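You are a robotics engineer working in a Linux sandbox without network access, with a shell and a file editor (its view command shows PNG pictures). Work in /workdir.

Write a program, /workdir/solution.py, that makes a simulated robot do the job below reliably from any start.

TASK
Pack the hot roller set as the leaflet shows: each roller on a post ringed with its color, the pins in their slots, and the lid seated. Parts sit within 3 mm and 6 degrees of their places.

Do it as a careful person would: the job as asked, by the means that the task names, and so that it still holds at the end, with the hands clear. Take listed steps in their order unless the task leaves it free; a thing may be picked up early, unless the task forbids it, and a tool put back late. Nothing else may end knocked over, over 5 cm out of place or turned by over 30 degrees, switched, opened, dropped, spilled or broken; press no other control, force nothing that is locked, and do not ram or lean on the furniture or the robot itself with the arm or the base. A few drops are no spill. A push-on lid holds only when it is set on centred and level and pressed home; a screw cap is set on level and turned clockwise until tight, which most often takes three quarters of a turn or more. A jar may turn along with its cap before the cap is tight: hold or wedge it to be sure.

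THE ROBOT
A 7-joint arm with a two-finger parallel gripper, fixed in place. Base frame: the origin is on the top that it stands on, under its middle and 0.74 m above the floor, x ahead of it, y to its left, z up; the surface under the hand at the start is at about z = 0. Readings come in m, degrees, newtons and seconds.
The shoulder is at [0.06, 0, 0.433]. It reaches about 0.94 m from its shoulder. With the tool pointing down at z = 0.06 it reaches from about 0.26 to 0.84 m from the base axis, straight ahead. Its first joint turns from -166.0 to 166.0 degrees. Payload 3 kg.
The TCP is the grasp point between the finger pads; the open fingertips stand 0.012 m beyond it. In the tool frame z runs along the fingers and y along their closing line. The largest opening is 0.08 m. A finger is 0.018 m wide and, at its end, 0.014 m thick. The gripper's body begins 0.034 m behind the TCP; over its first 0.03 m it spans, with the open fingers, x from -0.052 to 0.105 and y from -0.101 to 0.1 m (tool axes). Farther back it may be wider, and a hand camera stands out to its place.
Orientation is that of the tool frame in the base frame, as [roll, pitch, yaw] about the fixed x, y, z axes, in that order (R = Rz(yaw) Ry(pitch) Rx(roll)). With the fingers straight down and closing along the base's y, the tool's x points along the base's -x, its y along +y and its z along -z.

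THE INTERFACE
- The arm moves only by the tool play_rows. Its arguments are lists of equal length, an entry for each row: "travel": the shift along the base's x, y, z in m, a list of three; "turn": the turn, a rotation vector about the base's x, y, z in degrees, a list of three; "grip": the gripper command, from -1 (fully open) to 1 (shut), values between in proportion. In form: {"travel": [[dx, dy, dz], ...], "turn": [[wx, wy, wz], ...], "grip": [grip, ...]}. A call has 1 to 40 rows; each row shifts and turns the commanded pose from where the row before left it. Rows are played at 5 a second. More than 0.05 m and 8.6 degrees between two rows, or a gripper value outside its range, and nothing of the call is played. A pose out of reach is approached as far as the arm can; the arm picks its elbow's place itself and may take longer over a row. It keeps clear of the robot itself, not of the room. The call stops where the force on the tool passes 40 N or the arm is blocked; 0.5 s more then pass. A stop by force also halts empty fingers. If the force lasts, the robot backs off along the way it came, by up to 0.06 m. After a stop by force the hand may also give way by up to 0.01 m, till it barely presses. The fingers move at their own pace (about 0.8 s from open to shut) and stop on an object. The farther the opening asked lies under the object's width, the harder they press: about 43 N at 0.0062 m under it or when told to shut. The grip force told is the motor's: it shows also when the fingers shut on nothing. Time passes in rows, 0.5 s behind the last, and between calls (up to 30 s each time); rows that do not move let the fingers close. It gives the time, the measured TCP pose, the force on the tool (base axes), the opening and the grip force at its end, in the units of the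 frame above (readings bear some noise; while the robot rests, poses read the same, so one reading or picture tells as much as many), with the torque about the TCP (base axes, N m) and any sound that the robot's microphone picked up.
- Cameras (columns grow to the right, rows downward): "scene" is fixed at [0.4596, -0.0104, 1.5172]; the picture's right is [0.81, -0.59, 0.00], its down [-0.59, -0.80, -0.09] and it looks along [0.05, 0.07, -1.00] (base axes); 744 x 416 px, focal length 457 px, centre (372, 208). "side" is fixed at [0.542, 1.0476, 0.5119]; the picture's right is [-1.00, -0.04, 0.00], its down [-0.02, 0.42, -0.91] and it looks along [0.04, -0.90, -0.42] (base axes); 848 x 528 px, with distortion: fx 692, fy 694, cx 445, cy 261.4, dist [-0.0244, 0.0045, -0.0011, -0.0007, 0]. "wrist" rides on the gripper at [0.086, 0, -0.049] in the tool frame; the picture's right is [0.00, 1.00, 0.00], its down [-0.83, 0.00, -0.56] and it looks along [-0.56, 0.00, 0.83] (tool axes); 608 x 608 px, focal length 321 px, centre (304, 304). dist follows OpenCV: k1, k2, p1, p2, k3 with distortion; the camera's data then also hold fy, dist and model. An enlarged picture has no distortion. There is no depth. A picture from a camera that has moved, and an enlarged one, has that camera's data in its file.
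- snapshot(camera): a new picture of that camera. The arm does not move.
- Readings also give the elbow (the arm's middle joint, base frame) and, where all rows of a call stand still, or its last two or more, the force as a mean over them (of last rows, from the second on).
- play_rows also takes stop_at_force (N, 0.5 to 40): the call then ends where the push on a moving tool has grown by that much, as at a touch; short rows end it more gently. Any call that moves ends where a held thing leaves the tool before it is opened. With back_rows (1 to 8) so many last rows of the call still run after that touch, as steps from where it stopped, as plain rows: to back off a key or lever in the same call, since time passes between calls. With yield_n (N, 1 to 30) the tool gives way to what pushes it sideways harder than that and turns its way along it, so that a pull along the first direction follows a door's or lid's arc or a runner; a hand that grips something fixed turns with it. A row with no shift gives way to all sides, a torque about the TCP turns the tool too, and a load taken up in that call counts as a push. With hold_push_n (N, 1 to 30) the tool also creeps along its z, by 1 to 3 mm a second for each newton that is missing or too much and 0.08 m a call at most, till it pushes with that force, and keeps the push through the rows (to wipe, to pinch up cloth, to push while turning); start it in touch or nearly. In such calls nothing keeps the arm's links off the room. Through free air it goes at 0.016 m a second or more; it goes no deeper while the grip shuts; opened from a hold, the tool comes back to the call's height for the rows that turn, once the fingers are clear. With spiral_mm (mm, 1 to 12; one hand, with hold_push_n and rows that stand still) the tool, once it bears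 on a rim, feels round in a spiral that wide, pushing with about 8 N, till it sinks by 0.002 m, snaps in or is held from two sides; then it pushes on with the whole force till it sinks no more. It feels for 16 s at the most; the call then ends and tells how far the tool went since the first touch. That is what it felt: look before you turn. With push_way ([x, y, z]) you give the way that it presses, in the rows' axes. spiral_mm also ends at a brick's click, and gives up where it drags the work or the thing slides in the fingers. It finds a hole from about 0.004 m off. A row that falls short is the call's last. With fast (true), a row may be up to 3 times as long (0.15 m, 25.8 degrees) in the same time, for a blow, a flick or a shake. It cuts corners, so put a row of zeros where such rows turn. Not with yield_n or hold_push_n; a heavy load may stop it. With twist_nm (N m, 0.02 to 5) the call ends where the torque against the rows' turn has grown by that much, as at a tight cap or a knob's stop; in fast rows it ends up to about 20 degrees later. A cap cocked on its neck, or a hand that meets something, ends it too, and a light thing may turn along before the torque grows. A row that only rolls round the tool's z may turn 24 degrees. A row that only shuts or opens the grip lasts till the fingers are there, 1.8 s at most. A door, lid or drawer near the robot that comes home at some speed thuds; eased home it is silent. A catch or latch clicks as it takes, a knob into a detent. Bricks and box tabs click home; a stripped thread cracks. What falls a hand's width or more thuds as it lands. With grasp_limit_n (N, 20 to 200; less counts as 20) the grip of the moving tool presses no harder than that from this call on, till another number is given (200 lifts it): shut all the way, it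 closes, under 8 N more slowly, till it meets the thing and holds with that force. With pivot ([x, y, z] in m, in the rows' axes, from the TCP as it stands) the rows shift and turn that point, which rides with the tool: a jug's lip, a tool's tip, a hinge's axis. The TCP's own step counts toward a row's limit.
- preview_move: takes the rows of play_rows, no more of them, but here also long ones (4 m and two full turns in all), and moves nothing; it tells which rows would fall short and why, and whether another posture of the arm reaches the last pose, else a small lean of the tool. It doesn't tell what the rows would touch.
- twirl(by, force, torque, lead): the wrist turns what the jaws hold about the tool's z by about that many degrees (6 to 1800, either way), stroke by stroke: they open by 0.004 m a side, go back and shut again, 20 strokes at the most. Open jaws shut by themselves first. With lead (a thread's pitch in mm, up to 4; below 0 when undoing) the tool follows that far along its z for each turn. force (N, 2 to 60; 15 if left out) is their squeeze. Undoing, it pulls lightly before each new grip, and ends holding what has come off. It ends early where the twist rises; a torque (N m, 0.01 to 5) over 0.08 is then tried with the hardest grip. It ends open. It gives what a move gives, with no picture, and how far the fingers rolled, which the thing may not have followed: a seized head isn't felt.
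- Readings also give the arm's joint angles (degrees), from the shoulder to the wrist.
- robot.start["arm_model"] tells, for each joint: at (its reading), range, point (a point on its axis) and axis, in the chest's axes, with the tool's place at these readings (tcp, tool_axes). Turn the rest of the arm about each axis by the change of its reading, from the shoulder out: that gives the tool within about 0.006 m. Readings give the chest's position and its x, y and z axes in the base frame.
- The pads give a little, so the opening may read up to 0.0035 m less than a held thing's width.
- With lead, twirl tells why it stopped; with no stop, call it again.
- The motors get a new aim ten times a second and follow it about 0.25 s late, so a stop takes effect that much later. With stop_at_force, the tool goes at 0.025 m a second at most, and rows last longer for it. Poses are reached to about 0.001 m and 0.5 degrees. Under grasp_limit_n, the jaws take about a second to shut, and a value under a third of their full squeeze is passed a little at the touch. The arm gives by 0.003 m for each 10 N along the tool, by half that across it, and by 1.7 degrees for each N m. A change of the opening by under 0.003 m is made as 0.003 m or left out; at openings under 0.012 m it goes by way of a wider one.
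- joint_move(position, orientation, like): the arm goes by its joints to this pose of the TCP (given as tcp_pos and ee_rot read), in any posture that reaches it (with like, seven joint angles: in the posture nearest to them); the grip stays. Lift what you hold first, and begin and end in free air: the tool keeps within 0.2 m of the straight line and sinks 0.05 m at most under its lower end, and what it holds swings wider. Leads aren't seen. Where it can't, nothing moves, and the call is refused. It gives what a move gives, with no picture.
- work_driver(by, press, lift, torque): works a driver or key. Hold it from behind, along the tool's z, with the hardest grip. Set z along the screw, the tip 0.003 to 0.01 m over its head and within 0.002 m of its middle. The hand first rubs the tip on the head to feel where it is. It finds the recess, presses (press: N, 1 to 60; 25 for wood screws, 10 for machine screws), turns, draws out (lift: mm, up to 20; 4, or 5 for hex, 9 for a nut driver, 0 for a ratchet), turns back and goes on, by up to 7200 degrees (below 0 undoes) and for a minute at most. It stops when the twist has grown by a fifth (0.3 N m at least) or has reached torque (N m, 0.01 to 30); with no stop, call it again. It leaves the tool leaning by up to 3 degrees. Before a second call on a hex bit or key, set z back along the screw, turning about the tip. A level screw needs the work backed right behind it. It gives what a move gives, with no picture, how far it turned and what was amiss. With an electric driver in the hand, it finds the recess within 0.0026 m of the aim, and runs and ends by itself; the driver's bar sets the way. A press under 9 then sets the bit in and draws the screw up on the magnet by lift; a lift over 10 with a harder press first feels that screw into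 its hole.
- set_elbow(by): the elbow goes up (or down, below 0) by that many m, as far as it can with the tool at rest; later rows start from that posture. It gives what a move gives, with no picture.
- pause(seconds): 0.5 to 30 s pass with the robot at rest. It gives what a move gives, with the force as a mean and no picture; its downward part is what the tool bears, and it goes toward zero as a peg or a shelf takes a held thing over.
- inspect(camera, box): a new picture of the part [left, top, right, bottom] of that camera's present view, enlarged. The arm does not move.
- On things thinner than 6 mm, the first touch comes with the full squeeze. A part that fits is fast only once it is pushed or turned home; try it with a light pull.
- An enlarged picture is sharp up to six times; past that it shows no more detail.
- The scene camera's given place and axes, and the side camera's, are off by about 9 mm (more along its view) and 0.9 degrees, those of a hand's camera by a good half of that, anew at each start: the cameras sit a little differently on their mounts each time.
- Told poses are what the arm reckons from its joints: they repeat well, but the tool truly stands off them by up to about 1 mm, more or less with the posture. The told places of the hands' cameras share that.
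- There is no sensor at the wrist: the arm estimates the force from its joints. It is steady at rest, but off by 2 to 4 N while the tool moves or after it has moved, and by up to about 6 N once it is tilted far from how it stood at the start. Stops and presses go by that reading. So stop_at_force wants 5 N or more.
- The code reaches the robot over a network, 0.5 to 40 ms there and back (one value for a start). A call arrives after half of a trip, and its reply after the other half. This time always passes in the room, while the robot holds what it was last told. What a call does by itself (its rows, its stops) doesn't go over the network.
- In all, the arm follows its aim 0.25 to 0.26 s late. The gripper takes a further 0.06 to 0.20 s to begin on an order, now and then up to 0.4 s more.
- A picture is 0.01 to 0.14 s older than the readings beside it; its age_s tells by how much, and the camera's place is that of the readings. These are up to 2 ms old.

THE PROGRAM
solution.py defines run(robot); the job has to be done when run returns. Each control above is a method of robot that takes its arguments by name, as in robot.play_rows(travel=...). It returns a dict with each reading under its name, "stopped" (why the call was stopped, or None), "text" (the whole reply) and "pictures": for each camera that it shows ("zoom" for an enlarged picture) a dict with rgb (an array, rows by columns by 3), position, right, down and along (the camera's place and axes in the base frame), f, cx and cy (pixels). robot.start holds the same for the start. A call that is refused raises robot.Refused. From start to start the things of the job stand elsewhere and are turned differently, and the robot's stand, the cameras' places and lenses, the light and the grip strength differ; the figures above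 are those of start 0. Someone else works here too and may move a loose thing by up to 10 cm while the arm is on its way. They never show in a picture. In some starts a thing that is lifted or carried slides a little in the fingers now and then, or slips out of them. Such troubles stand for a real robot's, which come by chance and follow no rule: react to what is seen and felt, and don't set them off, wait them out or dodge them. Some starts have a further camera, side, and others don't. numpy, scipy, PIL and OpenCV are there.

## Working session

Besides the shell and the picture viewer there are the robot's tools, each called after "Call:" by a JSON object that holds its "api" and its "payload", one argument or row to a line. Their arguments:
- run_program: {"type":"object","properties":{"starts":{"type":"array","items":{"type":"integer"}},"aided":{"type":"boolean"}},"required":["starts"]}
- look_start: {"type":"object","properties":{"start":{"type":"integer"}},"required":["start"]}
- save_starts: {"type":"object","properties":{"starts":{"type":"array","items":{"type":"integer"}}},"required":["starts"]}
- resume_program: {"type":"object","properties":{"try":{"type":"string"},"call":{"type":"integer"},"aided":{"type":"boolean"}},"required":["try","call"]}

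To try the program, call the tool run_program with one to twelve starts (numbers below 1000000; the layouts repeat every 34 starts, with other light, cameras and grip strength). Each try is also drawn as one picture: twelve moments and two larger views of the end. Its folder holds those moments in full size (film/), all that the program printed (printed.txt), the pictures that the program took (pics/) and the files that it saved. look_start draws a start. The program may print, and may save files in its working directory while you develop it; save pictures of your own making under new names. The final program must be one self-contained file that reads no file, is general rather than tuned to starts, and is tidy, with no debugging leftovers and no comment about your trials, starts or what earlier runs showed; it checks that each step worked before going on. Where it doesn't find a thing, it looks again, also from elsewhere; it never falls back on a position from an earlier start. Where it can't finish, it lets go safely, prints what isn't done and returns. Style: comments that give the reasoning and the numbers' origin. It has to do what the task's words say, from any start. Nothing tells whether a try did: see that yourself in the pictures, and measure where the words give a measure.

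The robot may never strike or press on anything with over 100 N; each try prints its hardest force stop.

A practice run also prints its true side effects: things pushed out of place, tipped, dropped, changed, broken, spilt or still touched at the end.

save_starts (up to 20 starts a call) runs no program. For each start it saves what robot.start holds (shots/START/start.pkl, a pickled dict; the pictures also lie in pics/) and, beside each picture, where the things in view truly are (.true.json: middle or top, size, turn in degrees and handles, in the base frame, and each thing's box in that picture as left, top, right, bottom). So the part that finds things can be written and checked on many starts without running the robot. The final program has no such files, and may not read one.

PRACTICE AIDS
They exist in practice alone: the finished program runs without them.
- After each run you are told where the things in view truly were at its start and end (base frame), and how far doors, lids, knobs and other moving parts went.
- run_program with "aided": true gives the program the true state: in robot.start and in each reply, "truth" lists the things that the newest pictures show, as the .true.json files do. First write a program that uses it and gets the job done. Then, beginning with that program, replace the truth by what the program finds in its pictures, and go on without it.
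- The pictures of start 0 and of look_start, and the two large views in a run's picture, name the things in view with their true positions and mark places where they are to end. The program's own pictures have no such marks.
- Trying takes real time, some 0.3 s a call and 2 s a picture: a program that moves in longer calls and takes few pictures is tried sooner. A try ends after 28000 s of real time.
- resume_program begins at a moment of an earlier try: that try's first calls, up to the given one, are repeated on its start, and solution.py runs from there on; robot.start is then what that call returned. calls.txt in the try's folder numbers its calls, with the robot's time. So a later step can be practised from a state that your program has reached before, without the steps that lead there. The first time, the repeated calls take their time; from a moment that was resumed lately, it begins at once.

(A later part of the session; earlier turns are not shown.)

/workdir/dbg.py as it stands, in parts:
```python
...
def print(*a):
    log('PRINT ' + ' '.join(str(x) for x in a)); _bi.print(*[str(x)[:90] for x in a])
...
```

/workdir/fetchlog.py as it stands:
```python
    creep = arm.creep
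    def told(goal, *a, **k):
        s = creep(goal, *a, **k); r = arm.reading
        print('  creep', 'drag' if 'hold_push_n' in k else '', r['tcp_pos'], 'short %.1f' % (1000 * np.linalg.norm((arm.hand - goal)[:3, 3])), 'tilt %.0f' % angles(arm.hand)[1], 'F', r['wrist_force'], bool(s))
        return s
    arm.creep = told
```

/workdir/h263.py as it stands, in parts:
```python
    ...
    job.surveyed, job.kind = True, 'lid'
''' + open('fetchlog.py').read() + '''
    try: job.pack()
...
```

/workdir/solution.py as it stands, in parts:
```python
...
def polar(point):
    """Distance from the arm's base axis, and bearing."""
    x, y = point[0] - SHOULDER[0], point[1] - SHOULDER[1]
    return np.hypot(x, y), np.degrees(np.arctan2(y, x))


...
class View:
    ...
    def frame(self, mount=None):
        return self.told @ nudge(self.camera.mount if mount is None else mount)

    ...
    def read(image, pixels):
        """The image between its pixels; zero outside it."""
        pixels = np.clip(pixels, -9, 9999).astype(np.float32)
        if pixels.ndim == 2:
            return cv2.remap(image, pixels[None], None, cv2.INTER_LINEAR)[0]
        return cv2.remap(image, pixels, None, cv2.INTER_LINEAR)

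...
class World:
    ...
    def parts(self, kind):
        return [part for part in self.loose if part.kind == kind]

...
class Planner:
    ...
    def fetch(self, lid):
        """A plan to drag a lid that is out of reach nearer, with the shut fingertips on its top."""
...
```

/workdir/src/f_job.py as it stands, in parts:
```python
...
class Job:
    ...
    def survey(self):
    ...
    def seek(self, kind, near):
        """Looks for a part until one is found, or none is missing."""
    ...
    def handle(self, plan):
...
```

View /workdir/runs/080_start263/film.png

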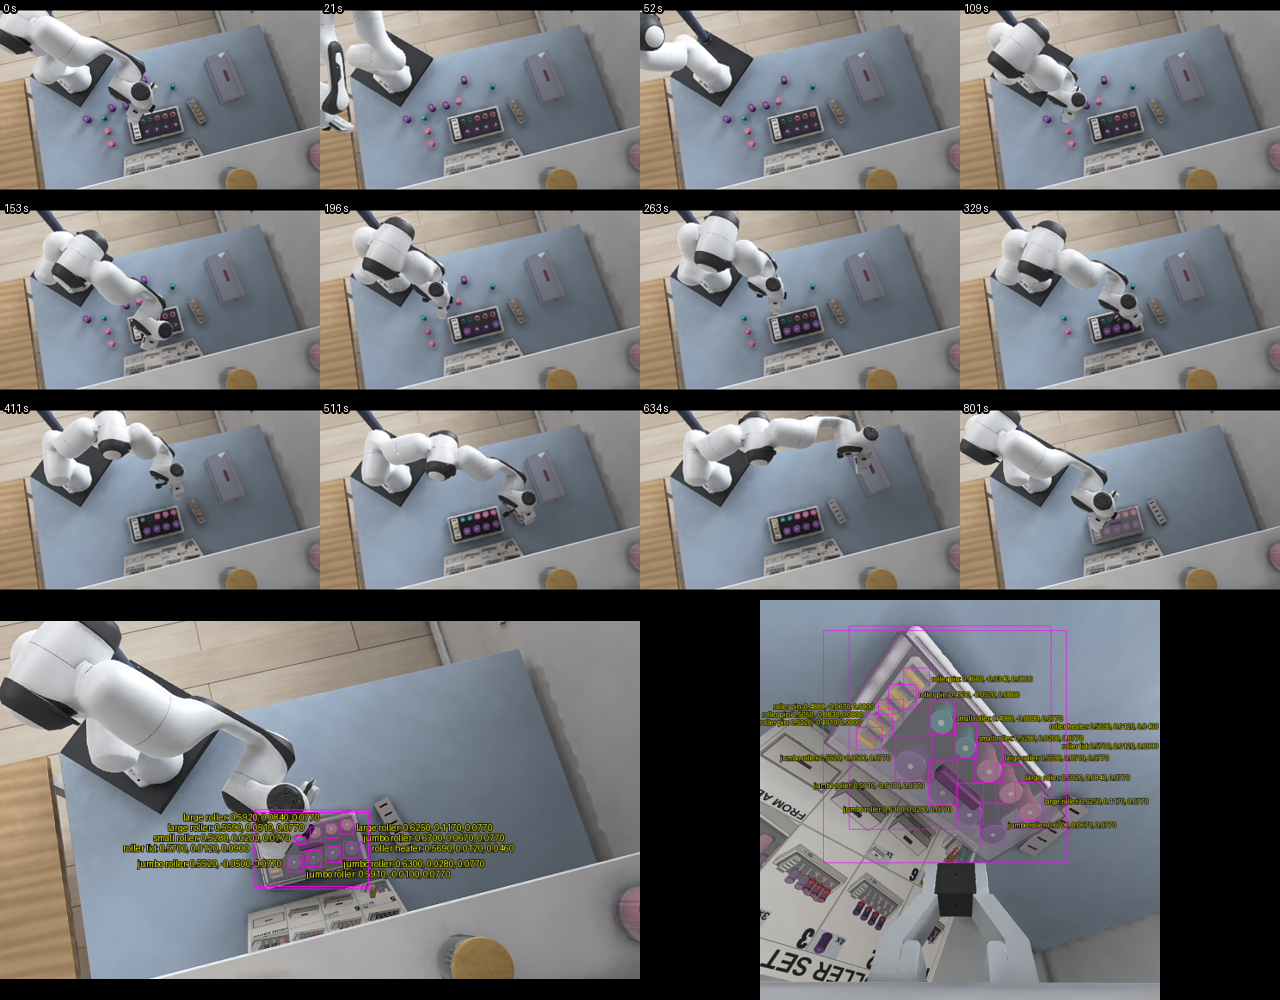

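```bash
cd /workdir; cat runs/080_start263/printed.txt; tail -55 runs/080_start263/calls.txt | cut -c1-120 | paste - - - ; sed -n 80,95p src/e_plan.py; sed -n 385,500p src/e_plan.py
```

```text
  creep  [0.7081, 0.5748, 0.0947] short 7.6 tilt -30 F [-1.2, 0.4, 0.6] True
  creep drag [0.6531, 0.5446, 0.0947] short 3.0 tilt -31 F [1.9, 0.7, 5.5] False
  creep  [0.7632, 0.5217, 0.1003] short 0.8 tilt -40 F [-1.3, 1.0, 0.1] False
Done: all rollers and pins are packed and the lid is seated.
428 672.3 s joint_move	429 672.4 s preview_move	430 675.3 s play_rows
431 675.4 s snapshot	432 676.5 s play_rows	433 677.0 s preview_move
434 677.1 s preview_move	435 678.6 s play_rows	436 678.7 s preview_move
437 680.6 s play_rows	438 689.1 s play_rows	439 691.0 s play_rows
440 699.5 s play_rows	441 704.5 s play_rows	442 707.6 s play_rows
443 707.7 s preview_move	444 709.8 s play_rows	445 709.9 s snapshot
446 710.1 s preview_move	447 715.7 s play_rows	448 715.7 s snapshot
449 716.0 s preview_move	450 716.0 s preview_move	451 717.5 s play_rows
452 717.6 s preview_move	453 726.2 s play_rows	454 726.3 s snapshot
455 727.1 s play_rows	456 728.3 s play_rows	457 734.1 s play_rows
458 736.1 s play_rows	459 738.1 s play_rows	460 740.0 s play_rows
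461 740.1 s preview_move	462 766.4 s play_rows	463 769.0 s set_elbow
464 769.1 s snapshot	465 769.2 s preview_move	466 775.9 s play_rows
467 775.9 s snapshot	468 776.0 s preview_move	469 782.7 s play_rows
470 783.7 s set_elbow	471 783.7 s snapshot	472 784.7 s play_rows
473 789.5 s play_rows	474 790.3 s play_rows	475 791.2 s play_rows
476 794.8 s play_rows	477 796.1 s play_rows	478 796.1 s snapshot
479 796.3 s preview_move	480 799.6 s play_rows	481 799.7 s snapshot
482 800.7 s play_rows		
                  for spot, z, yaw, width in holds]
    return found


def fingertips(tilt, flat=True):
    """The shut fingertips on a spot: their lowest edge on a flat, their middle on an edge."""
    return Grasp(pose(tilt=tilt) @ pose((-0.009 * np.sign(tilt) * flat, 0, 0.012)), 0,
                 abs(tilt) / 10)


def grasps(part):
    return top_grasps(part.kind) + (side_grasps(part.kind)
                                    if part.askew and part.kind != 'lid' else [])


def symmetries(kind):
            shifts = itertools.takewhile(
                lambda shift: shut.clearance(pose(shift) @ hand, obstacles) > 0.002,
                np.outer(lengths, way))
            return [shift for shift in shifts if not flat or (
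                worth(*shift) > worth(0, 0, 0) + 5 and self.is_bare(top + shift, 0.015))]

        def room(hand, _):                   # a leaning fingertip may catch an edge on the way down
            heights = np.linspace(0, HOVER, 13)
            return min(shut.clearance(raised(hand, z), obstacles) for z in heights)

        presses = [fingertips(tilt, flat) for tilt in (0, 15, -15, 30, -30)]
        frames = [pose(top, yaw) for yaw in range(0, 180, 15)]
        starts = sorted(((merit - press.cost, press, hand) for press in presses
                         for merit, hand, _ in self.options(frames, 'pin', press, room)),
                        key=lambda start: -start[0])[:12]
        return self.best([Plan(pin, None, press, hand, pose(shift) @ hand, 0, merit + worth(*shift))
                          for merit, press, hand in starts
                          for way in ways for shift in pulls(hand, way)])

    def fetch(self, lid):
        """A plan to drag a lid that is out of reach nearer, with the shut fingertips on its top."""
        radius, bearing = polar(lid.frame[:3, 3])
        if lid.askew or radius < 0.84:       # nearer in, it is not for want of reach
            return None
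        shut, others = Bulk(0), self.world.obstacles(but=[lid])
        obstacles = np.vstack([others, apply(lid.frame, box_surface(LID_HANDLE, 0.006))])
        cover = apply(lid.frame, solid('lid'))

        def room(hand, _):                   # only the fingertips may meet the lid
            return min(shut.clearance(raised(hand, -0.008), obstacles),
                       box_distance(HAND_BODY, local(hand, cover)).min()) - 0.008

        def gain(shift):
            return radius - polar(lid.frame[:3, 3] + shift)[0]

        def stays_upright(spot, shift):      # friction moves its load ahead by up to 0.6 x height
            ahead = local(lid.frame, spot + 0.6 * LID[2][1] * shift / np.linalg.norm(shift))
            return (np.abs(ahead[:2]) < np.array(LID)[:2, 1]).all()

        shifts = [shift for length in (0.03, 0.06) for shift in circle(length, 0)
                  if gain(shift) > 0.015
                  and box_distance(LID, local(pose(shift) @ lid.frame, others)).min() > 0.01]
        spots = lattice(np.linspace(-0.12, 0.12, 9), np.linspace(-0.06, 0.06, 9), [LID[2][1]])
        presses = [fingertips(tilt) for tilt in (20, -20, 30, -30, 40, -40)]
        # The nearer the middle it is pulled, the less it turns.
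        return self.best([
            Plan(lid, None, press, hand, pose(shift) @ hand, 0,
                 merit - press.cost + 500 * gain(shift) - 100 * apart(pose(spot), lid.frame))
            for spot in apply(lid.frame, spots) for press in presses
            for merit, hand, _ in self.options([pose(spot, bearing)], 'lid', press, room)
            for shift in shifts
            if stays_upright(spot, shift) and shut.distance(pose(shift) @ hand, others) > 0.008])

    def spare_slot(self, pin):
        """The open slot that a steeply leaning hand reaches best once the others are full."""
        def ease(seat):
            world = copy.copy(self.world)
            world.filled = set(range(len(SEATS) - 1)) - {seat}
            places = Planner(world, self.arm).places(
                pin, leanings(world.seat(seat), SEAT_PLAY), side_grasps('pin'), DROPS['pin'])
            return sum(max(options[0][0], 0) for options in places.values() if options)
        return max(self.world.open_seats('pin'), key=ease)

    def choose_among(self, parts):
        """Room only shrinks as the heater fills, so the part or seat with the least goes first."""
        world, kind, askew, choices = self.world, parts[0].kind, parts[0].askew, grasps(parts[0])
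        picks = {part: self.picks(part, choices) for part in parts}
        usable = [grasp for grasp in choices if any(picks[part][grasp] for part in parts)]
        places = {seat: self.places(parts[0], leanings(world.seat(seat), SEAT_PLAY) if kind == 'pin'
                                    else [world.seat(seat)], usable, DROPS[kind])
                  for seat in world.open_seats(kind)}
        plans = [plan for part in parts for seat in places
                 for plan in self.combine(part, seat, picks[part], places[seat])]
        # A fallen pin can't go into every slot, so one that it can go into is filled last.
        spare = self.spare_slot(parts[0]) if kind == 'pin' and not askew else None
        groups = [(part, [plan for plan in plans if plan.part is part]) for part in parts]
        groups += [(None, [plan for plan in plans if plan.seat == seat])
                   for seat in places if seat != spare]
        for part, group in sorted(groups, key=lambda entry: max(
                (plan.merit for plan in entry[1]), default=-np.inf)):
            plan = (self.best([plan for plan in group if plan.seat != spare and plan.merit > 0])
                    or self.best(group))
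            if part is not None and (askew or kind != 'pin'):
                plan = plan or self.regrip(part, picks[part])
            elif part is not None and (plan is None or plan.merit < 0):
                plan = self.draw(part) or plan
            if plan is not None:
                return plan
        return None

    def choose(self, kind):
        """The next move toward packing a part of this kind, or None; those askew come first."""
        parts = self.world.parts(kind)
        batches = [[part] for part in parts if part.askew]
        batches.append([part for part in parts if not part.askew])
        plans = itertools.chain(map(self.choose_among, filter(None, batches)),
                                (self.rake(part) for part in parts if kind == 'pin' and part.askew),
                                (self.fetch(part) for part in parts if kind == 'lid'),
                                map(self.make_room, parts))
        return next(filter(None, plans), None)
```

```bash
cd /workdir && sed -n '/^class Job/,/def travel/p' src/f_job.py | head -120; sed -n '/    def pack(self/,$p' src/f_job.py; sed -n '/    def creep/,/    def set_gap/p' src/b*.py
```

```text
class Job:
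    def __init__(self, robot):
        self.robot, self.arm, self.camera, self.world = robot, Arm(robot), Camera(), World()
        self.planner = Planner(self.world, self.arm)
        self.sweeps = itertools.cycle(SWEEPS)
        self.surveyed = False
        self.stuck = False                   # the last step failed without the hand having moved
        self.kind = None                     # the leaflet's step in hand
        self.carried = None                  # the plan, while its part is in the fingers
        self.doubt = None                    # a kind of part and a place, to be looked at first

    # -- moving and looking

    @property
    def bulk(self):
        return Bulk(self.arm.gap, self.carried)

    def route(self, goal):
        ways = routes(self.arm.hand, goal, self.bulk, self.world.obstacles())
        return next((path for path in itertools.islice(ways, 8) if self.arm.can_follow(path)), None)

    def travel(self, goal, path=None):
    def pack(self):
        most = idle = 0
        while len(self.world.filled) < len(SEATS) and idle < PATIENCE:
            before = self.arm.hand
            try:
                self.step()
                self.stuck = False
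            except (Setback, self.robot.Refused) as trouble:
                print(f'Setback: {trouble}.')
                self.stuck = np.allclose(before, self.arm.hand, atol=0.002)
            except (ValueError, cv2.error) as trouble:       # the next pictures may serve better
                print(f'Setback: a measurement gave no result ({trouble}).')
            idle = 0 if len(self.world.filled) > most else idle + 1
            most = max(most, len(self.world.filled))

    def wind_up(self):
        """Leaves the hand empty and clear of everything, and says how far the job got."""
        with contextlib.suppress(Setback, self.robot.Refused):
            if self.carried is not None:
                self.put_back()
            self.arm.move(self.bulk.lifted(self.arm.hand, CRUISE + HOVER), TOUCH)
        left = [f'{len(self.world.open_seats(kind))} x {name(kind)}'
                for kind in filter(self.world.open_seats, KINDS)]
        print(f'Not done; still to be packed: {", ".join(left)}.' if left
              else 'Done: all rollers and pins are packed and the lid is seated.')


def run(robot):
    job = Job(robot)
    try:
        job.pack()
    finally:
        job.wind_up()
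```

```bash
cd /workdir && sed -n '/    def step(self/,/    def pack/p' src/f_job.py; grep -n "def creep" -A45 src/*.py | cut -d- -f3- | head -80; grep -n "def survey" -A28 src/f_job.py
```

```text
    def step(self):
        """Does the next thing that the state of the table calls for."""
        world = self.world
        if self.carried is not None:
            return self.put_back()
        if self.arm.twisted or self.stuck:
            self.straighten()
        if not self.surveyed:
            return self.survey()
        kind = next(filter(world.open_seats, KINDS))
        if kind != self.kind:
            self.begin(kind)
        if self.doubt is not None or not world.parts(kind):
            doubt, self.doubt = self.doubt or (kind, None), None
            return self.seek(*doubt)
        plan = self.planner.choose(kind)
        if plan is None:
            self.planner.mishaps.clear()
            self.mistrust(max(world.parts(kind), key=lambda part: (part.askew, part.distance)))
            raise Setback(f'no grip leaves room for the {name(kind)}')
        try:
            self.handle(plan)
        except Setback:
            self.planner.mishaps += [plan.pick, plan.place]
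            raise

    def pack(self):
src/d_motion.py:214:    def creep(self, goal, force=TOUCH, row=0.002, **options):
        """Goes straight toward what may be hard: a stop takes over a row, at 3 to 7 N a mm."""
        back = (self.hand - goal)[:3, 3]
        shares = np.linspace(1, 0, int(np.linalg.norm(back) / row) + 2)[1:]
        return self.follow([pose(back * share) @ goal for share in shares], force, **options)

    def drag(self, way):
        """Slides the hand along while it bears down with 5 N, a little over the reading's drift.

        A hard thing that is rubbed over the table can catch with a jolt, so a row is only 1 mm.
        """
        self.creep(pose(way) @ self.hand, 1.5 * TOUCH, 0.001, hold_push_n=5, push_way=[0, 0, -1])

    def set_gap(self, gap):
        self.grip = 1 - 2 * min(gap / MAX_GAP, 1)
        self.reading = self.robot.play_rows(travel=[[0, 0, 0]], turn=[[0, 0, 0]], grip=[self.grip],
                                            grasp_limit_n=self.SQUEEZE)

    def wait(self, seconds):
        self.reading = self.robot.pause(seconds=seconds)

    @property
    def twisted(self):
        """Rows let the joints drift: joint 3 swings the elbow out, joint 5 turns the wrist over."""
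        return (np.abs(self.reading['joint angles'])[[2, 4]] > (60, 90)).any()

    def untwist(self, bearing):
        """Goes by the joints to a posture with the elbow up and the wrist straight."""
        self.reading = self.robot.joint_move(
            position=perch(bearing)[:3, 3].tolist(), orientation=[180, 0, bearing - 180],
            like=[bearing, -12, 0, 140, 0, 52, 0])

    def raise_elbow(self):
        """The elbow sags sideways on long swings; the reach is reckoned with it up."""
        line = arm_line(self.hand)
        sag = 0 if line is None else float(line[-1][2] - self.reading['elbow'][2])
        if sag > 0.012:
            self.reading = self.robot.set_elbow(by=sag)


108:    def survey(self):
109-        world = self.world
110-        self.arm.move(self.bulk.lifted(self.arm.hand, LEAFLET_HEIGHT + 0.1))
111-        views = list(self.sweep())
112-        self.camera.mount = np.zeros(6)
113-        # The white fingers give a first balance, a rough one while the mount's error is unknown.
114-        fingers = lattice([-0.005], np.array([-1, 1]) * (MAX_GAP / 2 + 0.018),
115-                          np.linspace(0.012, 0.022, 20))
116-        self.camera.balance(views, [apply(view.hand, fingers) for view in views])
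117-        for view in views:
118-            view.develop()
119-        world.heater = find_heater(views, world.filled)
120-        world.leaflet = None if world.heater is None else find_leaflet(views, world.heater)
121-        if world.leaflet is None:
122-            raise Setback('the heater or the leaflet is not to be seen')
123-        self.calibrate()
124-        for view in views:
125-            view.develop()
126-        better = find_leaflet(views, world.heater)
127-        world.leaflet = world.leaflet if better is None else better
128-        for view in views:
129-            world.update(view)
130-        world.mark_field()
131-        self.planner.table = list(zip(views, table_likeness(views, world.heater)))
132-        self.surveyed = True
133-        for kind in KINDS:                   # a part that wasn't seen might be run into
134-            if world.missing(kind) > 0:
135-                self.seek(kind, None)
136-
```

```bash
cd /workdir && cat > hfetch.py <<'EOF'
import os
src = ''.join(open('src/' + f).read() for f in sorted(os.listdir('src')) if f.endswith('.py'))
assert 'radius < 0.84' in src
src = src.replace('radius < 0.84', 'radius < 0.70')
open('solution.py', 'w').write(src + '''

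def run(robot):
    job = Job(robot); w = job.world; arm = job.arm
''' + open('fetchlog.py').read() + '''
    job.survey(); job.kind = 'lid'
    for n in range(2):
        try:
            lid = w.parts('lid')[0]
            job.seek('lid', lid.frame[:3, 3])
            lid = w.parts('lid')[0]
            print('lid', np.round(lid.frame[:2, 3], 3), 'r %.3f' % polar(lid.frame[:3, 3])[0])
            plan = job.planner.fetch(lid)
            if plan is None:
                print('no plan'); break
            job.handle(plan)
        except (Setback, robot.Refused, IndexError) as e:
            print('setback', e)
''')
EOF
python3 hfetch.py; sed -n '/    def handle(self/,/    def step/p' src/f_job.py
```

```text
    def handle(self, plan):
        if plan.rakes:
            return self.rake(plan)
        if not self.approach(plan):
            return
        self.grip(plan)
        if plan.draws_rack:
            return self.draw_rack(plan)
        self.lift(plan)
        self.put(plan)
        if plan.seat is not None:
            self.world.filled.add(plan.seat)
            self.doubt, self.arm.wary, self.planner.mishaps = None, False, []
            self.verify([plan.seat])

    # -- the whole of it

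    def begin(self, kind):
        """What is due before a step of the leaflet."""
        world = self.world
        if kind == 'pin' and world.parts(kind):              # seen from afar, they can't be parted
            self.doubt = kind, np.mean([pin.frame[:3, 3] for pin in world.parts(kind)], axis=0)
        if kind == 'lid':                                    # nothing can be mended under it
            self.go_over(world.heater[:3, 3], 0.22, past=-0.05)
            self.verify(sorted(world.filled))
        self.kind = kind

    def step(self):
```

Call:
{"api": "run_program", "payload": {
  "starts": [238,255,259,263,237,248,253,265,243]
}}

```text
start 238: the program ran to its end; ended at 127 s after 76 calls; force stops 0; side effects: none; picture: runs/081_start238/film.png
truly, at the start (base frame, m): roller heater middle [0.527, 0.205, 0.046], turned 138.0 degrees; jumbo roller middle [0.533, -0.122, 0.031], turned -173.0 degrees; jumbo roller middle [0.678, -0.003, 0.031], turned 80.0 degrees; jumbo roller middle [0.577, -0.043, 0.031], turned -25.0 degrees; jumbo roller middle [0.393, -0.036, 0.031], turned -174.0 degrees; large roller middle [0.501, -0.294, 0.031], turned -152.0 degrees; large roller middle [0.195, -0.226, 0.031], turned 10.0 degrees; large roller middle [0.23, -0.022, 0.031], turned -23.0 degrees; small roller middle [0.271, 0.096, 0.031], turned 64.0 degrees; small roller middle [0.37, -0.336, 0.031], turned 129.0 degrees; roller pin middle [0.67, 0.357, 0.035], turned -160.0 degrees; roller pin middle [0.68, 0.329, 0.035], turned -160.0 degrees; roller pin middle [0.689, 0.304, 0.035], turned -160.0 degrees; roller pin middle [0.7, 0.276, 0.035], turned -160.0 degrees; roller lid middle [0.817, 0.433, 0.051], turned 134.0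 degrees; roller set leaflet middle [0.796, -0.101, 0.133], turned -136.0 degrees
truly, at the end (base frame, m): roller heater middle [0.527, 0.205, 0.046], turned 138.0 degrees; jumbo roller middle [0.533, -0.122, 0.031], turned -173.0 degrees; jumbo roller middle [0.678, -0.003, 0.031], turned 80.0 degrees; jumbo roller middle [0.577, -0.043, 0.031], turned -25.0 degrees; jumbo roller middle [0.393, -0.036, 0.031], turned -174.0 degrees; large roller middle [0.501, -0.294, 0.031], turned -152.0 degrees; large roller middle [0.195, -0.226, 0.031], turned 10.0 degrees; large roller middle [0.23, -0.022, 0.031], turned -23.0 degrees; small roller middle [0.271, 0.096, 0.031], turned 64.0 degrees; small roller middle [0.37, -0.336, 0.031], turned 129.0 degrees; roller pin middle [0.66, 0.386, 0.035], turned -160.0 degrees; roller pin middle [0.67, 0.357, 0.035], turned -160.0 degrees; roller pin middle [0.68, 0.329, 0.035], turned -160.0 degrees; roller pin middle [0.689, 0.304, 0.035], turned -160.0 degrees; roller pin middle [0.7, 0.276, 0.035], turned -160.0 degrees; roller lid middle [0.747, 0.468, 0.051], turned 130.0 degrees
lid [0.819 0.433] r 0.873
  creep  [0.79, 0.4038, 0.096] short 9.1 tilt -20 F [-1.4, -1.5, 3.2] True
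  creep drag [0.7303, 0.4218, 0.0958] short 3.0 tilt -20 F [0.2, -2.6, 6.0] False
lid [0.797 0.44 ] r 0.859
  creep  [0.7685, 0.4125, 0.096] short 9.2 tilt -20 F [0.2, -0.3, 1.0] True
  creep drag [0.713, 0.4426, 0.096] short 3.5 tilt -20 F [1.6, -1.8, 2.6] False

start 255: the program ran to its end; ended at 72 s after 61 calls; force stops 0; side effects: none; picture: runs/081_start255/film.png
truly, at the start (base frame, m): roller heater middle [0.387, 0.209, 0.046], turned 146.0 degrees; jumbo roller middle [0.599, 0.027, 0.031], turned 59.0 degrees; jumbo roller middle [0.316, -0.223, 0.031], turned 163.0 degrees; jumbo roller middle [0.257, -0.286, 0.031], turned 167.0 degrees; jumbo roller middle [0.44, -0.221, 0.031], turned 64.0 degrees; large roller middle [0.348, -0.043, 0.031], turned -133.0 degrees; large roller middle [0.349, -0.144, 0.031], turned 52.0 degrees; large roller middle [0.465, -0.081, 0.031], turned -23.0 degrees; small roller middle [0.219, -0.122, 0.031], turned -114.0 degrees; small roller middle [0.539, -0.03, 0.031], turned -111.0 degrees; roller pin middle [0.564, 0.313, 0.035], turned -147.0 degrees; roller pin middle [0.581, 0.288, 0.035], turned -147.0 degrees; roller pin middle [0.597, 0.263, 0.035], turned -147.0 degrees; roller pin middle [0.612, 0.241, 0.035], turned -147.0 degrees; roller pin middle [0.628, 0.216, 0.035], turned -147.0 degrees; roller lid middle [0.853, 0.342, 0.051], turned -84.0 degrees
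truly, at the end (base frame, m): roller heater middle [0.387, 0.209, 0.046], turned 146.0 degrees; jumbo roller middle [0.599, 0.027, 0.031], turned 59.0 degrees; jumbo roller middle [0.316, -0.223, 0.031], turned 163.0 degrees; jumbo roller middle [0.257, -0.286, 0.031], turned 167.0 degrees; jumbo roller middle [0.44, -0.221, 0.031], turned 64.0 degrees; large roller middle [0.348, -0.043, 0.031], turned -133.0 degrees; large roller middle [0.349, -0.144, 0.031], turned 52.0 degrees; large roller middle [0.465, -0.081, 0.031], turned -23.0 degrees; small roller middle [0.219, -0.122, 0.031], turned -114.0 degrees; small roller middle [0.539, -0.03, 0.031], turned -111.0 degrees; roller pin middle [0.564, 0.313, 0.035], turned -147.0 degrees; roller pin middle [0.581, 0.288, 0.035], turned -147.0 degrees; roller pin middle [0.597, 0.263, 0.035], turned -147.0 degrees; roller pin middle [0.612, 0.241, 0.035], turned -147.0 degrees; roller pin middle [0.628, 0.216, 0.035], turned -147.0 degrees; roller lid middle [0.853, 0.342, 0.051], turned -84.0 degrees
lid [0.853 0.343] r 0.864
setback the wrist is too twisted to press with
lid [0.853 0.343] r 0.864
setback the wrist is too twisted to press with

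start 259: the program ran to its end; ended at 117 s after 68 calls; force stops 1, the hardest at 40 N; side effects: none; picture: runs/081_start259/film.png
truly, at the start (base frame, m): roller heater middle [0.504, 0.186, 0.046], turned 143.0 degrees; jumbo roller middle [0.518, -0.069, 0.031], turned -79.0 degrees; jumbo roller middle [0.266, 0.121, 0.031], turned -117.0 degrees; jumbo roller middle [0.183, -0.224, 0.031], turned 142.0 degrees; jumbo roller middle [0.469, -0.007, 0.031], turned -170.0 degrees; large roller middle [0.323, -0.087, 0.031], turned 142.0 degrees; large roller middle [0.367, -0.162, 0.031], turned -123.0 degrees; large roller middle [0.36, -0.352, 0.031], turned -20.0 degrees; small roller middle [0.411, 0.022, 0.031], turned -20.0 degrees; small roller middle [0.418, -0.122, 0.031], turned -27.0 degrees; roller pin middle [0.583, 0.427, 0.035], turned -133.0 degrees; roller pin middle [0.604, 0.406, 0.035], turned -133.0 degrees; roller pin middle [0.626, 0.386, 0.035], turned -133.0 degrees; roller pin middle [0.646, 0.368, 0.035], turned -133.0 degrees; roller pin middle [0.668, 0.347, 0.035], turned -133.0 degrees; roller lid middle [0.825, 0.42, 0.051], turned -28.0 degrees
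truly, at the end (base frame, m): roller heater middle [0.504, 0.186, 0.046], turned 143.0 degrees; jumbo roller middle [0.518, -0.069, 0.031], turned -79.0 degrees; jumbo roller middle [0.266, 0.121, 0.031], turned -117.0 degrees; jumbo roller middle [0.183, -0.224, 0.031], turned 142.0 degrees; jumbo roller middle [0.469, -0.007, 0.031], turned -170.0 degrees; large roller middle [0.323, -0.087, 0.031], turned 142.0 degrees; large roller middle [0.367, -0.162, 0.031], turned -123.0 degrees; large roller middle [0.36, -0.352, 0.031], turned -20.0 degrees; small roller middle [0.411, 0.022, 0.031], turned -20.0 degrees; small roller middle [0.418, -0.122, 0.031], turned -27.0 degrees; roller pin middle [0.583, 0.427, 0.035], turned -133.0 degrees; roller pin middle [0.604, 0.406, 0.035], turned -133.0 degrees; roller pin middle [0.626, 0.386, 0.035], turned -133.0 degrees; roller pin middle [0.646, 0.368, 0.035], turned -133.0 degrees; roller pin middle [0.668, 0.347, 0.035], turned -133.0 degrees; roller lid middle [0.732, 0.469, 0.051], turned -32.0 degrees
lid [0.824 0.421] r 0.872
  creep  [0.807, 0.3838, 0.0963] short 9.5 tilt -20 F [-1.1, 2.3, 0.7] True
  creep drag [0.7525, 0.414, 0.0956] short 2.6 tilt -20 F [-0.3, -1.1, 5.8] False
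lid [0.784 0.44 ] r 0.848
  creep  [0.7663, 0.4033, 0.0957] short 8.9 tilt -20 F [-1.8, 3.0, 2.2] True
  creep drag [0.7112, 0.4331, 0.0956] short 3.1 tilt -20 F [1.3, -1.1, 7.5] False

start 263: the program ran to its end; ended at 161 s after 78 calls; force stops 0; side effects: none; picture: runs/081_start263/film.png
truly, at the start (base frame, m): roller heater middle [0.569, 0.012, 0.046], turned -135.0 degrees; jumbo roller middle [0.358, 0.021, 0.031], turned -112.0 degrees; jumbo roller middle [0.368, 0.209, 0.031], turned 16.0 degrees; jumbo roller middle [0.294, -0.036, 0.031], turned 31.0 degrees; jumbo roller middle [0.206, -0.168, 0.031], turned -28.0 degrees; large roller middle [0.409, -0.213, 0.031], turned -5.0 degrees; large roller middle [0.35, -0.165, 0.031], turned -37.0 degrees; large roller middle [0.409, 0.08, 0.031], turned 41.0 degrees; small roller middle [0.538, 0.267, 0.031], turned -160.0 degrees; small roller middle [0.287, -0.112, 0.031], turned -59.0 degrees; roller pin middle [0.688, 0.239, 0.035], turned -121.0 degrees; roller pin middle [0.714, 0.223, 0.035], turned -121.0 degrees; roller pin middle [0.74, 0.208, 0.035], turned -121.0 degrees; roller pin middle [0.763, 0.194, 0.035], turned -121.0 degrees; roller pin middle [0.788, 0.179, 0.035], turned -121.0 degrees; roller lid middle [0.781, 0.473, 0.051], turned 139.0 degrees
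truly, at the end (base frame, m): roller heater middle [0.569, 0.012, 0.046], turned -135.0 degrees; jumbo roller middle [0.358, 0.021, 0.031], turned -112.0 degrees; jumbo roller middle [0.368, 0.209, 0.031], turned 16.0 degrees; jumbo roller middle [0.294, -0.036, 0.031], turned 31.0 degrees; jumbo roller middle [0.206, -0.168, 0.031], turned -28.0 degrees; large roller middle [0.409, -0.213, 0.031], turned -5.0 degrees; large roller middle [0.35, -0.165, 0.031], turned -37.0 degrees; large roller middle [0.409, 0.08, 0.031], turned 41.0 degrees; small roller middle [0.538, 0.267, 0.031], turned -160.0 degrees; small roller middle [0.287, -0.112, 0.031], turned -59.0 degrees; roller pin middle [0.688, 0.239, 0.035], turned -121.0 degrees; roller pin middle [0.714, 0.223, 0.035], turned -121.0 degrees; roller pin middle [0.74, 0.208, 0.035], turned -121.0 degrees; roller pin middle [0.763, 0.194, 0.035], turned -121.0 degrees; roller pin middle [0.788, 0.179, 0.035], turned -121.0 degrees; roller lid middle [0.682, 0.424, 0.051], turned 148.0 degrees
lid [0.78  0.473] r 0.862
  creep  [0.7163, 0.5357, 0.0941] short 7.3 tilt -20 F [0.9, 1.0, 1.8] True
  creep drag [0.6628, 0.5045, 0.0942] short 2.0 tilt -20 F [3.3, 2.0, 4.9] False
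lid [0.732 0.448] r 0.808
  creep  [0.6639, 0.5029, 0.0941] short 7.3 tilt -20 F [1.3, 1.1, 0.7] True
  creep drag [0.6105, 0.4734, 0.0943] short 1.5 tilt -20 F [2.9, 2.4, 4.4] False

start 237: the program ran to its end; ended at 123 s after 67 calls; force stops 0; side effects: none; picture: runs/081_start237/film.png
truly, at the start (base frame, m): roller heater middle [0.514, 0.26, 0.046], turned -33.0 degrees; jumbo roller middle [0.31, 0.201, 0.031], turned -56.0 degrees; jumbo roller middle [0.382, -0.081, 0.031], turned 71.0 degrees; jumbo roller middle [0.461, 0.024, 0.031], turned -155.0 degrees; jumbo roller middle [0.284, 0.003, 0.031], turned -58.0 degrees; large roller middle [0.612, 0.024, 0.031], turned 121.0 degrees; large roller middle [0.503, -0.156, 0.031], turned 143.0 degrees; large roller middle [0.263, 0.143, 0.031], turned -52.0 degrees; small roller middle [0.719, 0.152, 0.031], turned -7.0 degrees; small roller middle [0.477, -0.084, 0.031], turned 93.0 degrees; roller pin middle [0.673, 0.377, 0.035], turned -143.0 degrees; roller pin middle [0.691, 0.353, 0.035], turned -143.0 degrees; roller pin middle [0.709, 0.329, 0.035], turned -143.0 degrees; roller pin middle [0.724, 0.307, 0.035], turned -143.0 degrees; roller pin middle [0.742, 0.283, 0.035], turned -143.0 degrees; roller lid middle [0.766, 0.514, 0.051], turned -29.0 degrees
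truly, at the end (base frame, m): roller heater middle [0.514, 0.26, 0.046], turned -33.0 degrees; jumbo roller middle [0.31, 0.201, 0.031], turned -56.0 degrees; jumbo roller middle [0.382, -0.081, 0.031], turned 71.0 degrees; jumbo roller middle [0.461, 0.024, 0.031], turned -155.0 degrees; jumbo roller middle [0.284, 0.003, 0.031], turned -58.0 degrees; large roller middle [0.612, 0.024, 0.031], turned 121.0 degrees; large roller middle [0.503, -0.156, 0.031], turned 143.0 degrees; large roller middle [0.263, 0.143, 0.031], turned -52.0 degrees; small roller middle [0.719, 0.152, 0.031], turned -7.0 degrees; small roller middle [0.477, -0.084, 0.031], turned 93.0 degrees; roller pin middle [0.673, 0.377, 0.035], turned -143.0 degrees; roller pin middle [0.691, 0.353, 0.035], turned -143.0 degrees; roller pin middle [0.709, 0.329, 0.035], turned -143.0 degrees; roller pin middle [0.724, 0.307, 0.035], turned -143.0 degrees; roller pin middle [0.742, 0.283, 0.035], turned -143.0 degrees; roller lid middle [0.695, 0.503, 0.051], turned -28.0 degrees
lid [0.764 0.514] r 0.871
  creep  [0.7015, 0.5199, 0.0949] short 8.2 tilt -20 F [1.0, -1.2, 2.2] True
  creep drag [0.6476, 0.4901, 0.0947] short 2.0 tilt -20 F [5.0, 2.1, 5.3] False
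lid [0.712 0.488] r 0.814
  creep  [0.696, 0.4504, 0.0949] short 8.1 tilt -20 F [-0.1, 1.1, 1.7] True
  creep drag [0.6404, 0.4805, 0.0948] short 3.6 tilt -20 F [5.0, 0.0, 5.9] False

start 248: the program ran to its end; ended at 72 s after 63 calls; force stops 0; side effects: none; picture: runs/081_start248/film.png
truly, at the start (base frame, m): roller heater middle [0.217, 0.521, 0.046], turned 179.0 degrees; jumbo roller middle [0.198, 0.195, 0.031], turned 4.0 degrees; jumbo roller middle [0.313, 0.148, 0.031], turned 95.0 degrees; jumbo roller middle [0.301, 0.278, 0.031], turned -108.0 degrees; jumbo roller middle [0.225, -0.031, 0.031], turned 67.0 degrees; large roller middle [0.056, 0.356, 0.031], turned 13.0 degrees; large roller middle [0.292, 0.207, 0.031], turned 62.0 degrees; large roller middle [0.355, 0.07, 0.031], turned 101.0 degrees; small roller middle [0.385, 0.351, 0.031], turned 87.0 degrees; small roller middle [0.427, -0.025, 0.031], turned -154.0 degrees; roller pin middle [0.11, 0.668, 0.035], turned -82.0 degrees; roller pin middle [0.14, 0.672, 0.035], turned -82.0 degrees; roller pin middle [0.169, 0.676, 0.035], turned -82.0 degrees; roller pin middle [0.196, 0.68, 0.035], turned -82.0 degrees; roller pin middle [0.226, 0.684, 0.035], turned -82.0 degrees; roller lid middle [0.221, 0.836, 0.051], turned -3.0 degrees
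truly, at the end (base frame, m): roller heater middle [0.217, 0.521, 0.046], turned 179.0 degrees; jumbo roller middle [0.198, 0.195, 0.031], turned 4.0 degrees; jumbo roller middle [0.313, 0.148, 0.031], turned 95.0 degrees; jumbo roller middle [0.301, 0.278, 0.031], turned -108.0 degrees; jumbo roller middle [0.225, -0.031, 0.031], turned 67.0 degrees; large roller middle [0.056, 0.356, 0.031], turned 13.0 degrees; large roller middle [0.292, 0.207, 0.031], turned 62.0 degrees; large roller middle [0.355, 0.07, 0.031], turned 101.0 degrees; small roller middle [0.385, 0.351, 0.031], turned 87.0 degrees; small roller middle [0.427, -0.025, 0.031], turned -154.0 degrees; roller pin middle [0.11, 0.668, 0.035], turned -82.0 degrees; roller pin middle [0.14, 0.672, 0.035], turned -82.0 degrees; roller pin middle [0.169, 0.676, 0.035], turned -82.0 degrees; roller pin middle [0.196, 0.68, 0.035], turned -82.0 degrees; roller pin middle [0.226, 0.684, 0.035], turned -82.0 degrees; roller lid middle [0.221, 0.836, 0.051], turned -3.0 degrees
lid [0.22  0.837] r 0.852
setback the wrist is too twisted to press with
lid [0.219 0.837] r 0.852
setback the wrist is too twisted to press with

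start 253: the program ran to its end; ended at 123 s after 72 calls; force stops 0; side effects: none; picture: runs/081_start253/film.png
truly, at the start (base frame, m): roller heater middle [0.344, 0.378, 0.046], turned -85.0 degrees; jumbo roller middle [0.322, -0.138, 0.031], turned 23.0 degrees; jumbo roller middle [0.095, 0.252, 0.031], turned -66.0 degrees; jumbo roller middle [0.486, 0.049, 0.031], turned 56.0 degrees; jumbo roller middle [0.252, -0.004, 0.031], turned 102.0 degrees; large roller middle [0.408, 0.006, 0.031], turned 139.0 degrees; large roller middle [0.398, 0.136, 0.031], turned -133.0 degrees; large roller middle [0.203, 0.187, 0.031], turned -114.0 degrees; small roller middle [0.248, 0.099, 0.031], turned 165.0 degrees; small roller middle [0.327, 0.031, 0.031], turned -115.0 degrees; roller pin middle [0.276, 0.633, 0.035], turned -77.0 degrees; roller pin middle [0.305, 0.64, 0.035], turned -77.0 degrees; roller pin middle [0.334, 0.646, 0.035], turned -77.0 degrees; roller pin middle [0.361, 0.652, 0.035], turned -77.0 degrees; roller pin middle [0.39, 0.659, 0.035], turned -77.0 degrees; roller lid middle [0.206, 0.836, 0.051], turned 152.0 degrees
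truly, at the end (base frame, m): roller heater middle [0.344, 0.378, 0.046], turned -85.0 degrees; jumbo roller middle [0.322, -0.138, 0.031], turned 23.0 degrees; jumbo roller middle [0.095, 0.252, 0.031], turned -66.0 degrees; jumbo roller middle [0.486, 0.049, 0.031], turned 56.0 degrees; jumbo roller middle [0.252, -0.004, 0.031], turned 102.0 degrees; large roller middle [0.408, 0.006, 0.031], turned 139.0 degrees; large roller middle [0.398, 0.136, 0.031], turned -133.0 degrees; large roller middle [0.203, 0.187, 0.031], turned -114.0 degrees; small roller middle [0.248, 0.099, 0.031], turned 165.0 degrees; small roller middle [0.327, 0.031, 0.031], turned -115.0 degrees; roller pin middle [0.276, 0.633, 0.035], turned -77.0 degrees; roller pin middle [0.305, 0.64, 0.035], turned -77.0 degrees; roller pin middle [0.334, 0.646, 0.035], turned -77.0 degrees; roller pin middle [0.361, 0.652, 0.035], turned -77.0 degrees; roller pin middle [0.39, 0.659, 0.035], turned -77.0 degrees; roller lid middle [0.188, 0.807, 0.051], turned 144.0 degrees
lid [0.205 0.837] r 0.849
  creep  [0.2847, 0.7988, 0.0961] short 9.2 tilt -20 F [-1.0, 0.3, 2.5] True
  creep drag [0.2426, 0.7562, 0.0959] short 0.4 tilt -20 F [0.4, 0.5, 5.3] False
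lid [0.195 0.827] r 0.838
  creep  [0.2732, 0.7861, 0.0959] short 9.1 tilt -20 F [-1.7, -0.5, 0.3] True
  creep drag [0.2423, 0.7306, 0.0961] short 3.7 tilt -20 F [-1.3, 2.1, 5.0] False

start 265: the program ran to its end; ended at 123 s after 71 calls; force stops 0; side effects: none; picture: runs/081_start265/film.png
truly, at the start (base frame, m): roller heater middle [0.295, 0.427, 0.046], turned -172.0 degrees; jumbo roller middle [0.21, 0.129, 0.031], turned -139.0 degrees; jumbo roller middle [0.359, 0.254, 0.031], turned 84.0 degrees; jumbo roller middle [0.514, -0.047, 0.031], turned -62.0 degrees; jumbo roller middle [0.357, 0.181, 0.031], turned 90.0 degrees; large roller middle [0.352, -0.033, 0.031], turned -59.0 degrees; large roller middle [0.456, 0.16, 0.031], turned -89.0 degrees; large roller middle [0.418, 0.029, 0.031], turned 23.0 degrees; small roller middle [0.095, 0.31, 0.031], turned -166.0 degrees; small roller middle [0.446, 0.252, 0.031], turned 86.0 degrees; roller pin middle [0.289, 0.581, 0.035], turned -79.0 degrees; roller pin middle [0.319, 0.587, 0.035], turned -79.0 degrees; roller pin middle [0.348, 0.593, 0.035], turned -79.0 degrees; roller pin middle [0.374, 0.598, 0.035], turned -79.0 degrees; roller pin middle [0.404, 0.604, 0.035], turned -79.0 degrees; roller lid middle [0.387, 0.783, 0.051], turned 149.0 degrees
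truly, at the end (base frame, m): roller heater middle [0.295, 0.427, 0.046], turned -172.0 degrees; jumbo roller middle [0.21, 0.129, 0.031], turned -139.0 degrees; jumbo roller middle [0.359, 0.254, 0.031], turned 84.0 degrees; jumbo roller middle [0.514, -0.047, 0.031], turned -62.0 degrees; jumbo roller middle [0.357, 0.181, 0.031], turned 90.0 degrees; large roller middle [0.352, -0.033, 0.031], turned -59.0 degrees; large roller middle [0.456, 0.16, 0.031], turned -89.0 degrees; large roller middle [0.418, 0.029, 0.031], turned 23.0 degrees; small roller middle [0.095, 0.31, 0.031], turned -166.0 degrees; small roller middle [0.446, 0.252, 0.031], turned 86.0 degrees; roller pin middle [0.289, 0.581, 0.035], turned -79.0 degrees; roller pin middle [0.319, 0.587, 0.035], turned -79.0 degrees; roller pin middle [0.348, 0.593, 0.035], turned -79.0 degrees; roller pin middle [0.374, 0.598, 0.035], turned -79.0 degrees; roller pin middle [0.404, 0.604, 0.035], turned -79.0 degrees; roller lid middle [0.311, 0.783, 0.051], turned 149.0 degrees
lid [0.386 0.782] r 0.847
  creep  [0.3643, 0.748, 0.0951] short 8.3 tilt -20 F [1.9, 0.8, 2.1] True
  creep drag [0.3038, 0.7474, 0.095] short 0.8 tilt -20 F [2.4, -1.4, 5.3] False
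lid [0.354 0.787] r 0.840
  creep  [0.2866, 0.794, 0.0955] short 8.1 tilt -40 F [1.0, -0.4, 0.5] True
  creep drag [0.2268, 0.7761, 0.0953] short 3.0 tilt -41 F [4.0, 0.4, 5.5] False

start 243: the program ran to its end; ended at 134 s after 77 calls; force stops 0; side effects: none; picture: runs/081_start243/film.png
truly, at the start (base frame, m): roller heater middle [0.451, -0.24, 0.046], turned 178.0 degrees; jumbo roller middle [-0.008, -0.31, 0.031], turned -31.0 degrees; jumbo roller middle [0.106, -0.385, 0.031], turned 7.0 degrees; jumbo roller middle [0.27, -0.386, 0.031], turned 153.0 degrees; jumbo roller middle [0.225, -0.288, 0.031], turned 132.0 degrees; large roller middle [0.373, -0.046, 0.031], turned 144.0 degrees; large roller middle [0.289, -0.102, 0.031], turned -144.0 degrees; large roller middle [0.466, -0.071, 0.031], turned 101.0 degrees; small roller middle [0.086, -0.268, 0.031], turned 8.0 degrees; small roller middle [0.167, -0.211, 0.031], turned -176.0 degrees; roller pin middle [0.673, -0.176, 0.035], turned -158.0 degrees; roller pin middle [0.684, -0.204, 0.035], turned -158.0 degrees; roller pin middle [0.695, -0.232, 0.035], turned -158.0 degrees; roller pin middle [0.705, -0.256, 0.035], turned -158.0 degrees; roller pin middle [0.717, -0.284, 0.035], turned -158.0 degrees; roller lid middle [0.889, -0.155, 0.051], turned 75.0 degrees
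truly, at the end (base frame, m): roller heater middle [0.451, -0.24, 0.046], turned 178.0 degrees; jumbo roller middle [-0.008, -0.31, 0.031], turned -31.0 degrees; jumbo roller middle [0.106, -0.385, 0.031], turned 7.0 degrees; jumbo roller middle [0.27, -0.386, 0.031], turned 153.0 degrees; jumbo roller middle [0.225, -0.288, 0.031], turned 132.0 degrees; large roller middle [0.373, -0.046, 0.031], turned 144.0 degrees; large roller middle [0.289, -0.102, 0.031], turned -144.0 degrees; large roller middle [0.466, -0.071, 0.031], turned 101.0 degrees; small roller middle [0.086, -0.268, 0.031], turned 8.0 degrees; small roller middle [0.167, -0.211, 0.031], turned -176.0 degrees; roller pin middle [0.673, -0.176, 0.035], turned -158.0 degrees; roller pin middle [0.684, -0.204, 0.035], turned -158.0 degrees; roller pin middle [0.695, -0.232, 0.035], turned -158.0 degrees; roller pin middle [0.705, -0.256, 0.035], turned -158.0 degrees; roller pin middle [0.717, -0.284, 0.035], turned -158.0 degrees; roller lid middle [0.83, -0.071, 0.051], turned 75.0 degrees
lid [ 0.889 -0.153] r 0.843
  creep  [0.871, -0.2411, 0.0957] short 8.9 tilt -20 F [-0.8, -0.3, -2.1] True
  creep drag [0.8298, -0.1994, 0.0956] short 1.4 tilt -21 F [3.1, -1.2, 6.0] False
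lid [ 0.853 -0.113] r 0.801
  creep  [0.8423, -0.0461, 0.0959] short 8.4 tilt -40 F [-1.5, 0.4, -1.4] True
  creep drag [0.8125, 0.0065, 0.0959] short 0.7 tilt -40 F [0.8, -2.8, 4.2] False
```

```bash
cd /workdir; cat runs/081_start259/printed.txt; ls runs/081_start259; tail -36 runs/081_start259/calls.txt | cut -c1-160; sed -n '/    def follow/,/    def creep/p' src/d_motion.py
```

```text
lid [0.824 0.421] r 0.872
  creep  [0.807, 0.3838, 0.0963] short 9.5 tilt -20 F [-1.1, 2.3, 0.7] True
  creep drag [0.7525, 0.414, 0.0956] short 2.6 tilt -20 F [-0.3, -1.1, 5.8] False
lid [0.784 0.44 ] r 0.848
  creep  [0.7663, 0.4033, 0.0957] short 8.9 tilt -20 F [-1.8, 3.0, 2.2] True
  creep drag [0.7112, 0.4331, 0.0956] short 3.1 tilt -20 F [1.3, -1.1, 7.5] False
calls.txt
film
film.png
pics
printed.txt
solution.py
33 34.5 s play_rows
34 34.5 s snapshot
35 34.6 s preview_move
36 37.8 s play_rows
37 37.8 s snapshot
38 40.7 s preview_move
39 47.1 s play_rows
40 47.1 s snapshot
41 47.3 s preview_move
42 49.4 s play_rows
43 49.5 s snapshot
44 49.7 s preview_move
45 54.0 s play_rows
46 54.0 s snapshot
47 55.0 s preview_move
48 55.0 s preview_move
49 57.6 s play_rows
50 57.6 s preview_move
51 59.3 s play_rows
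52 68.1 s play_rows
53 76.6 s play_rows
54 81.5 s play_rows
55 84.7 s play_rows
56 84.7 s preview_move
57 86.4 s play_rows
58 86.5 s snapshot
59 87.7 s preview_move
60 87.7 s preview_move
61 88.5 s play_rows
62 88.5 s preview_move
63 90.0 s play_rows
64 98.5 s play_rows
65 100.2 s play_rows
66 108.7 s play_rows
67 113.6 s play_rows
68 116.7 s play_rows
    def follow(self, path, force=None, **options):
        """Plays a path, and a row at rest so that the readings settle; gives why it stopped.

        With a force to stop at, the arm goes slowly.
        """
        limit = {'stop_at_force': force or 2 * TOUCH} if force or self.wary else {}
        rows = self.rows(path + path[-1:])
        for first in range(0, len(path) + 1, 40):
            piece = {name: values[first:first + 40] for name, values in rows.items()}
            self.reading = self.robot.play_rows(**piece, **limit, **options)
            if self.reading['stopped']:
                return self.reading['stopped']
        return None

    def move(self, goal, force=None):
        return self.follow(leg(self.hand, goal), force)

    def creep(self, goal, force=TOUCH, row=0.002, **options):
```

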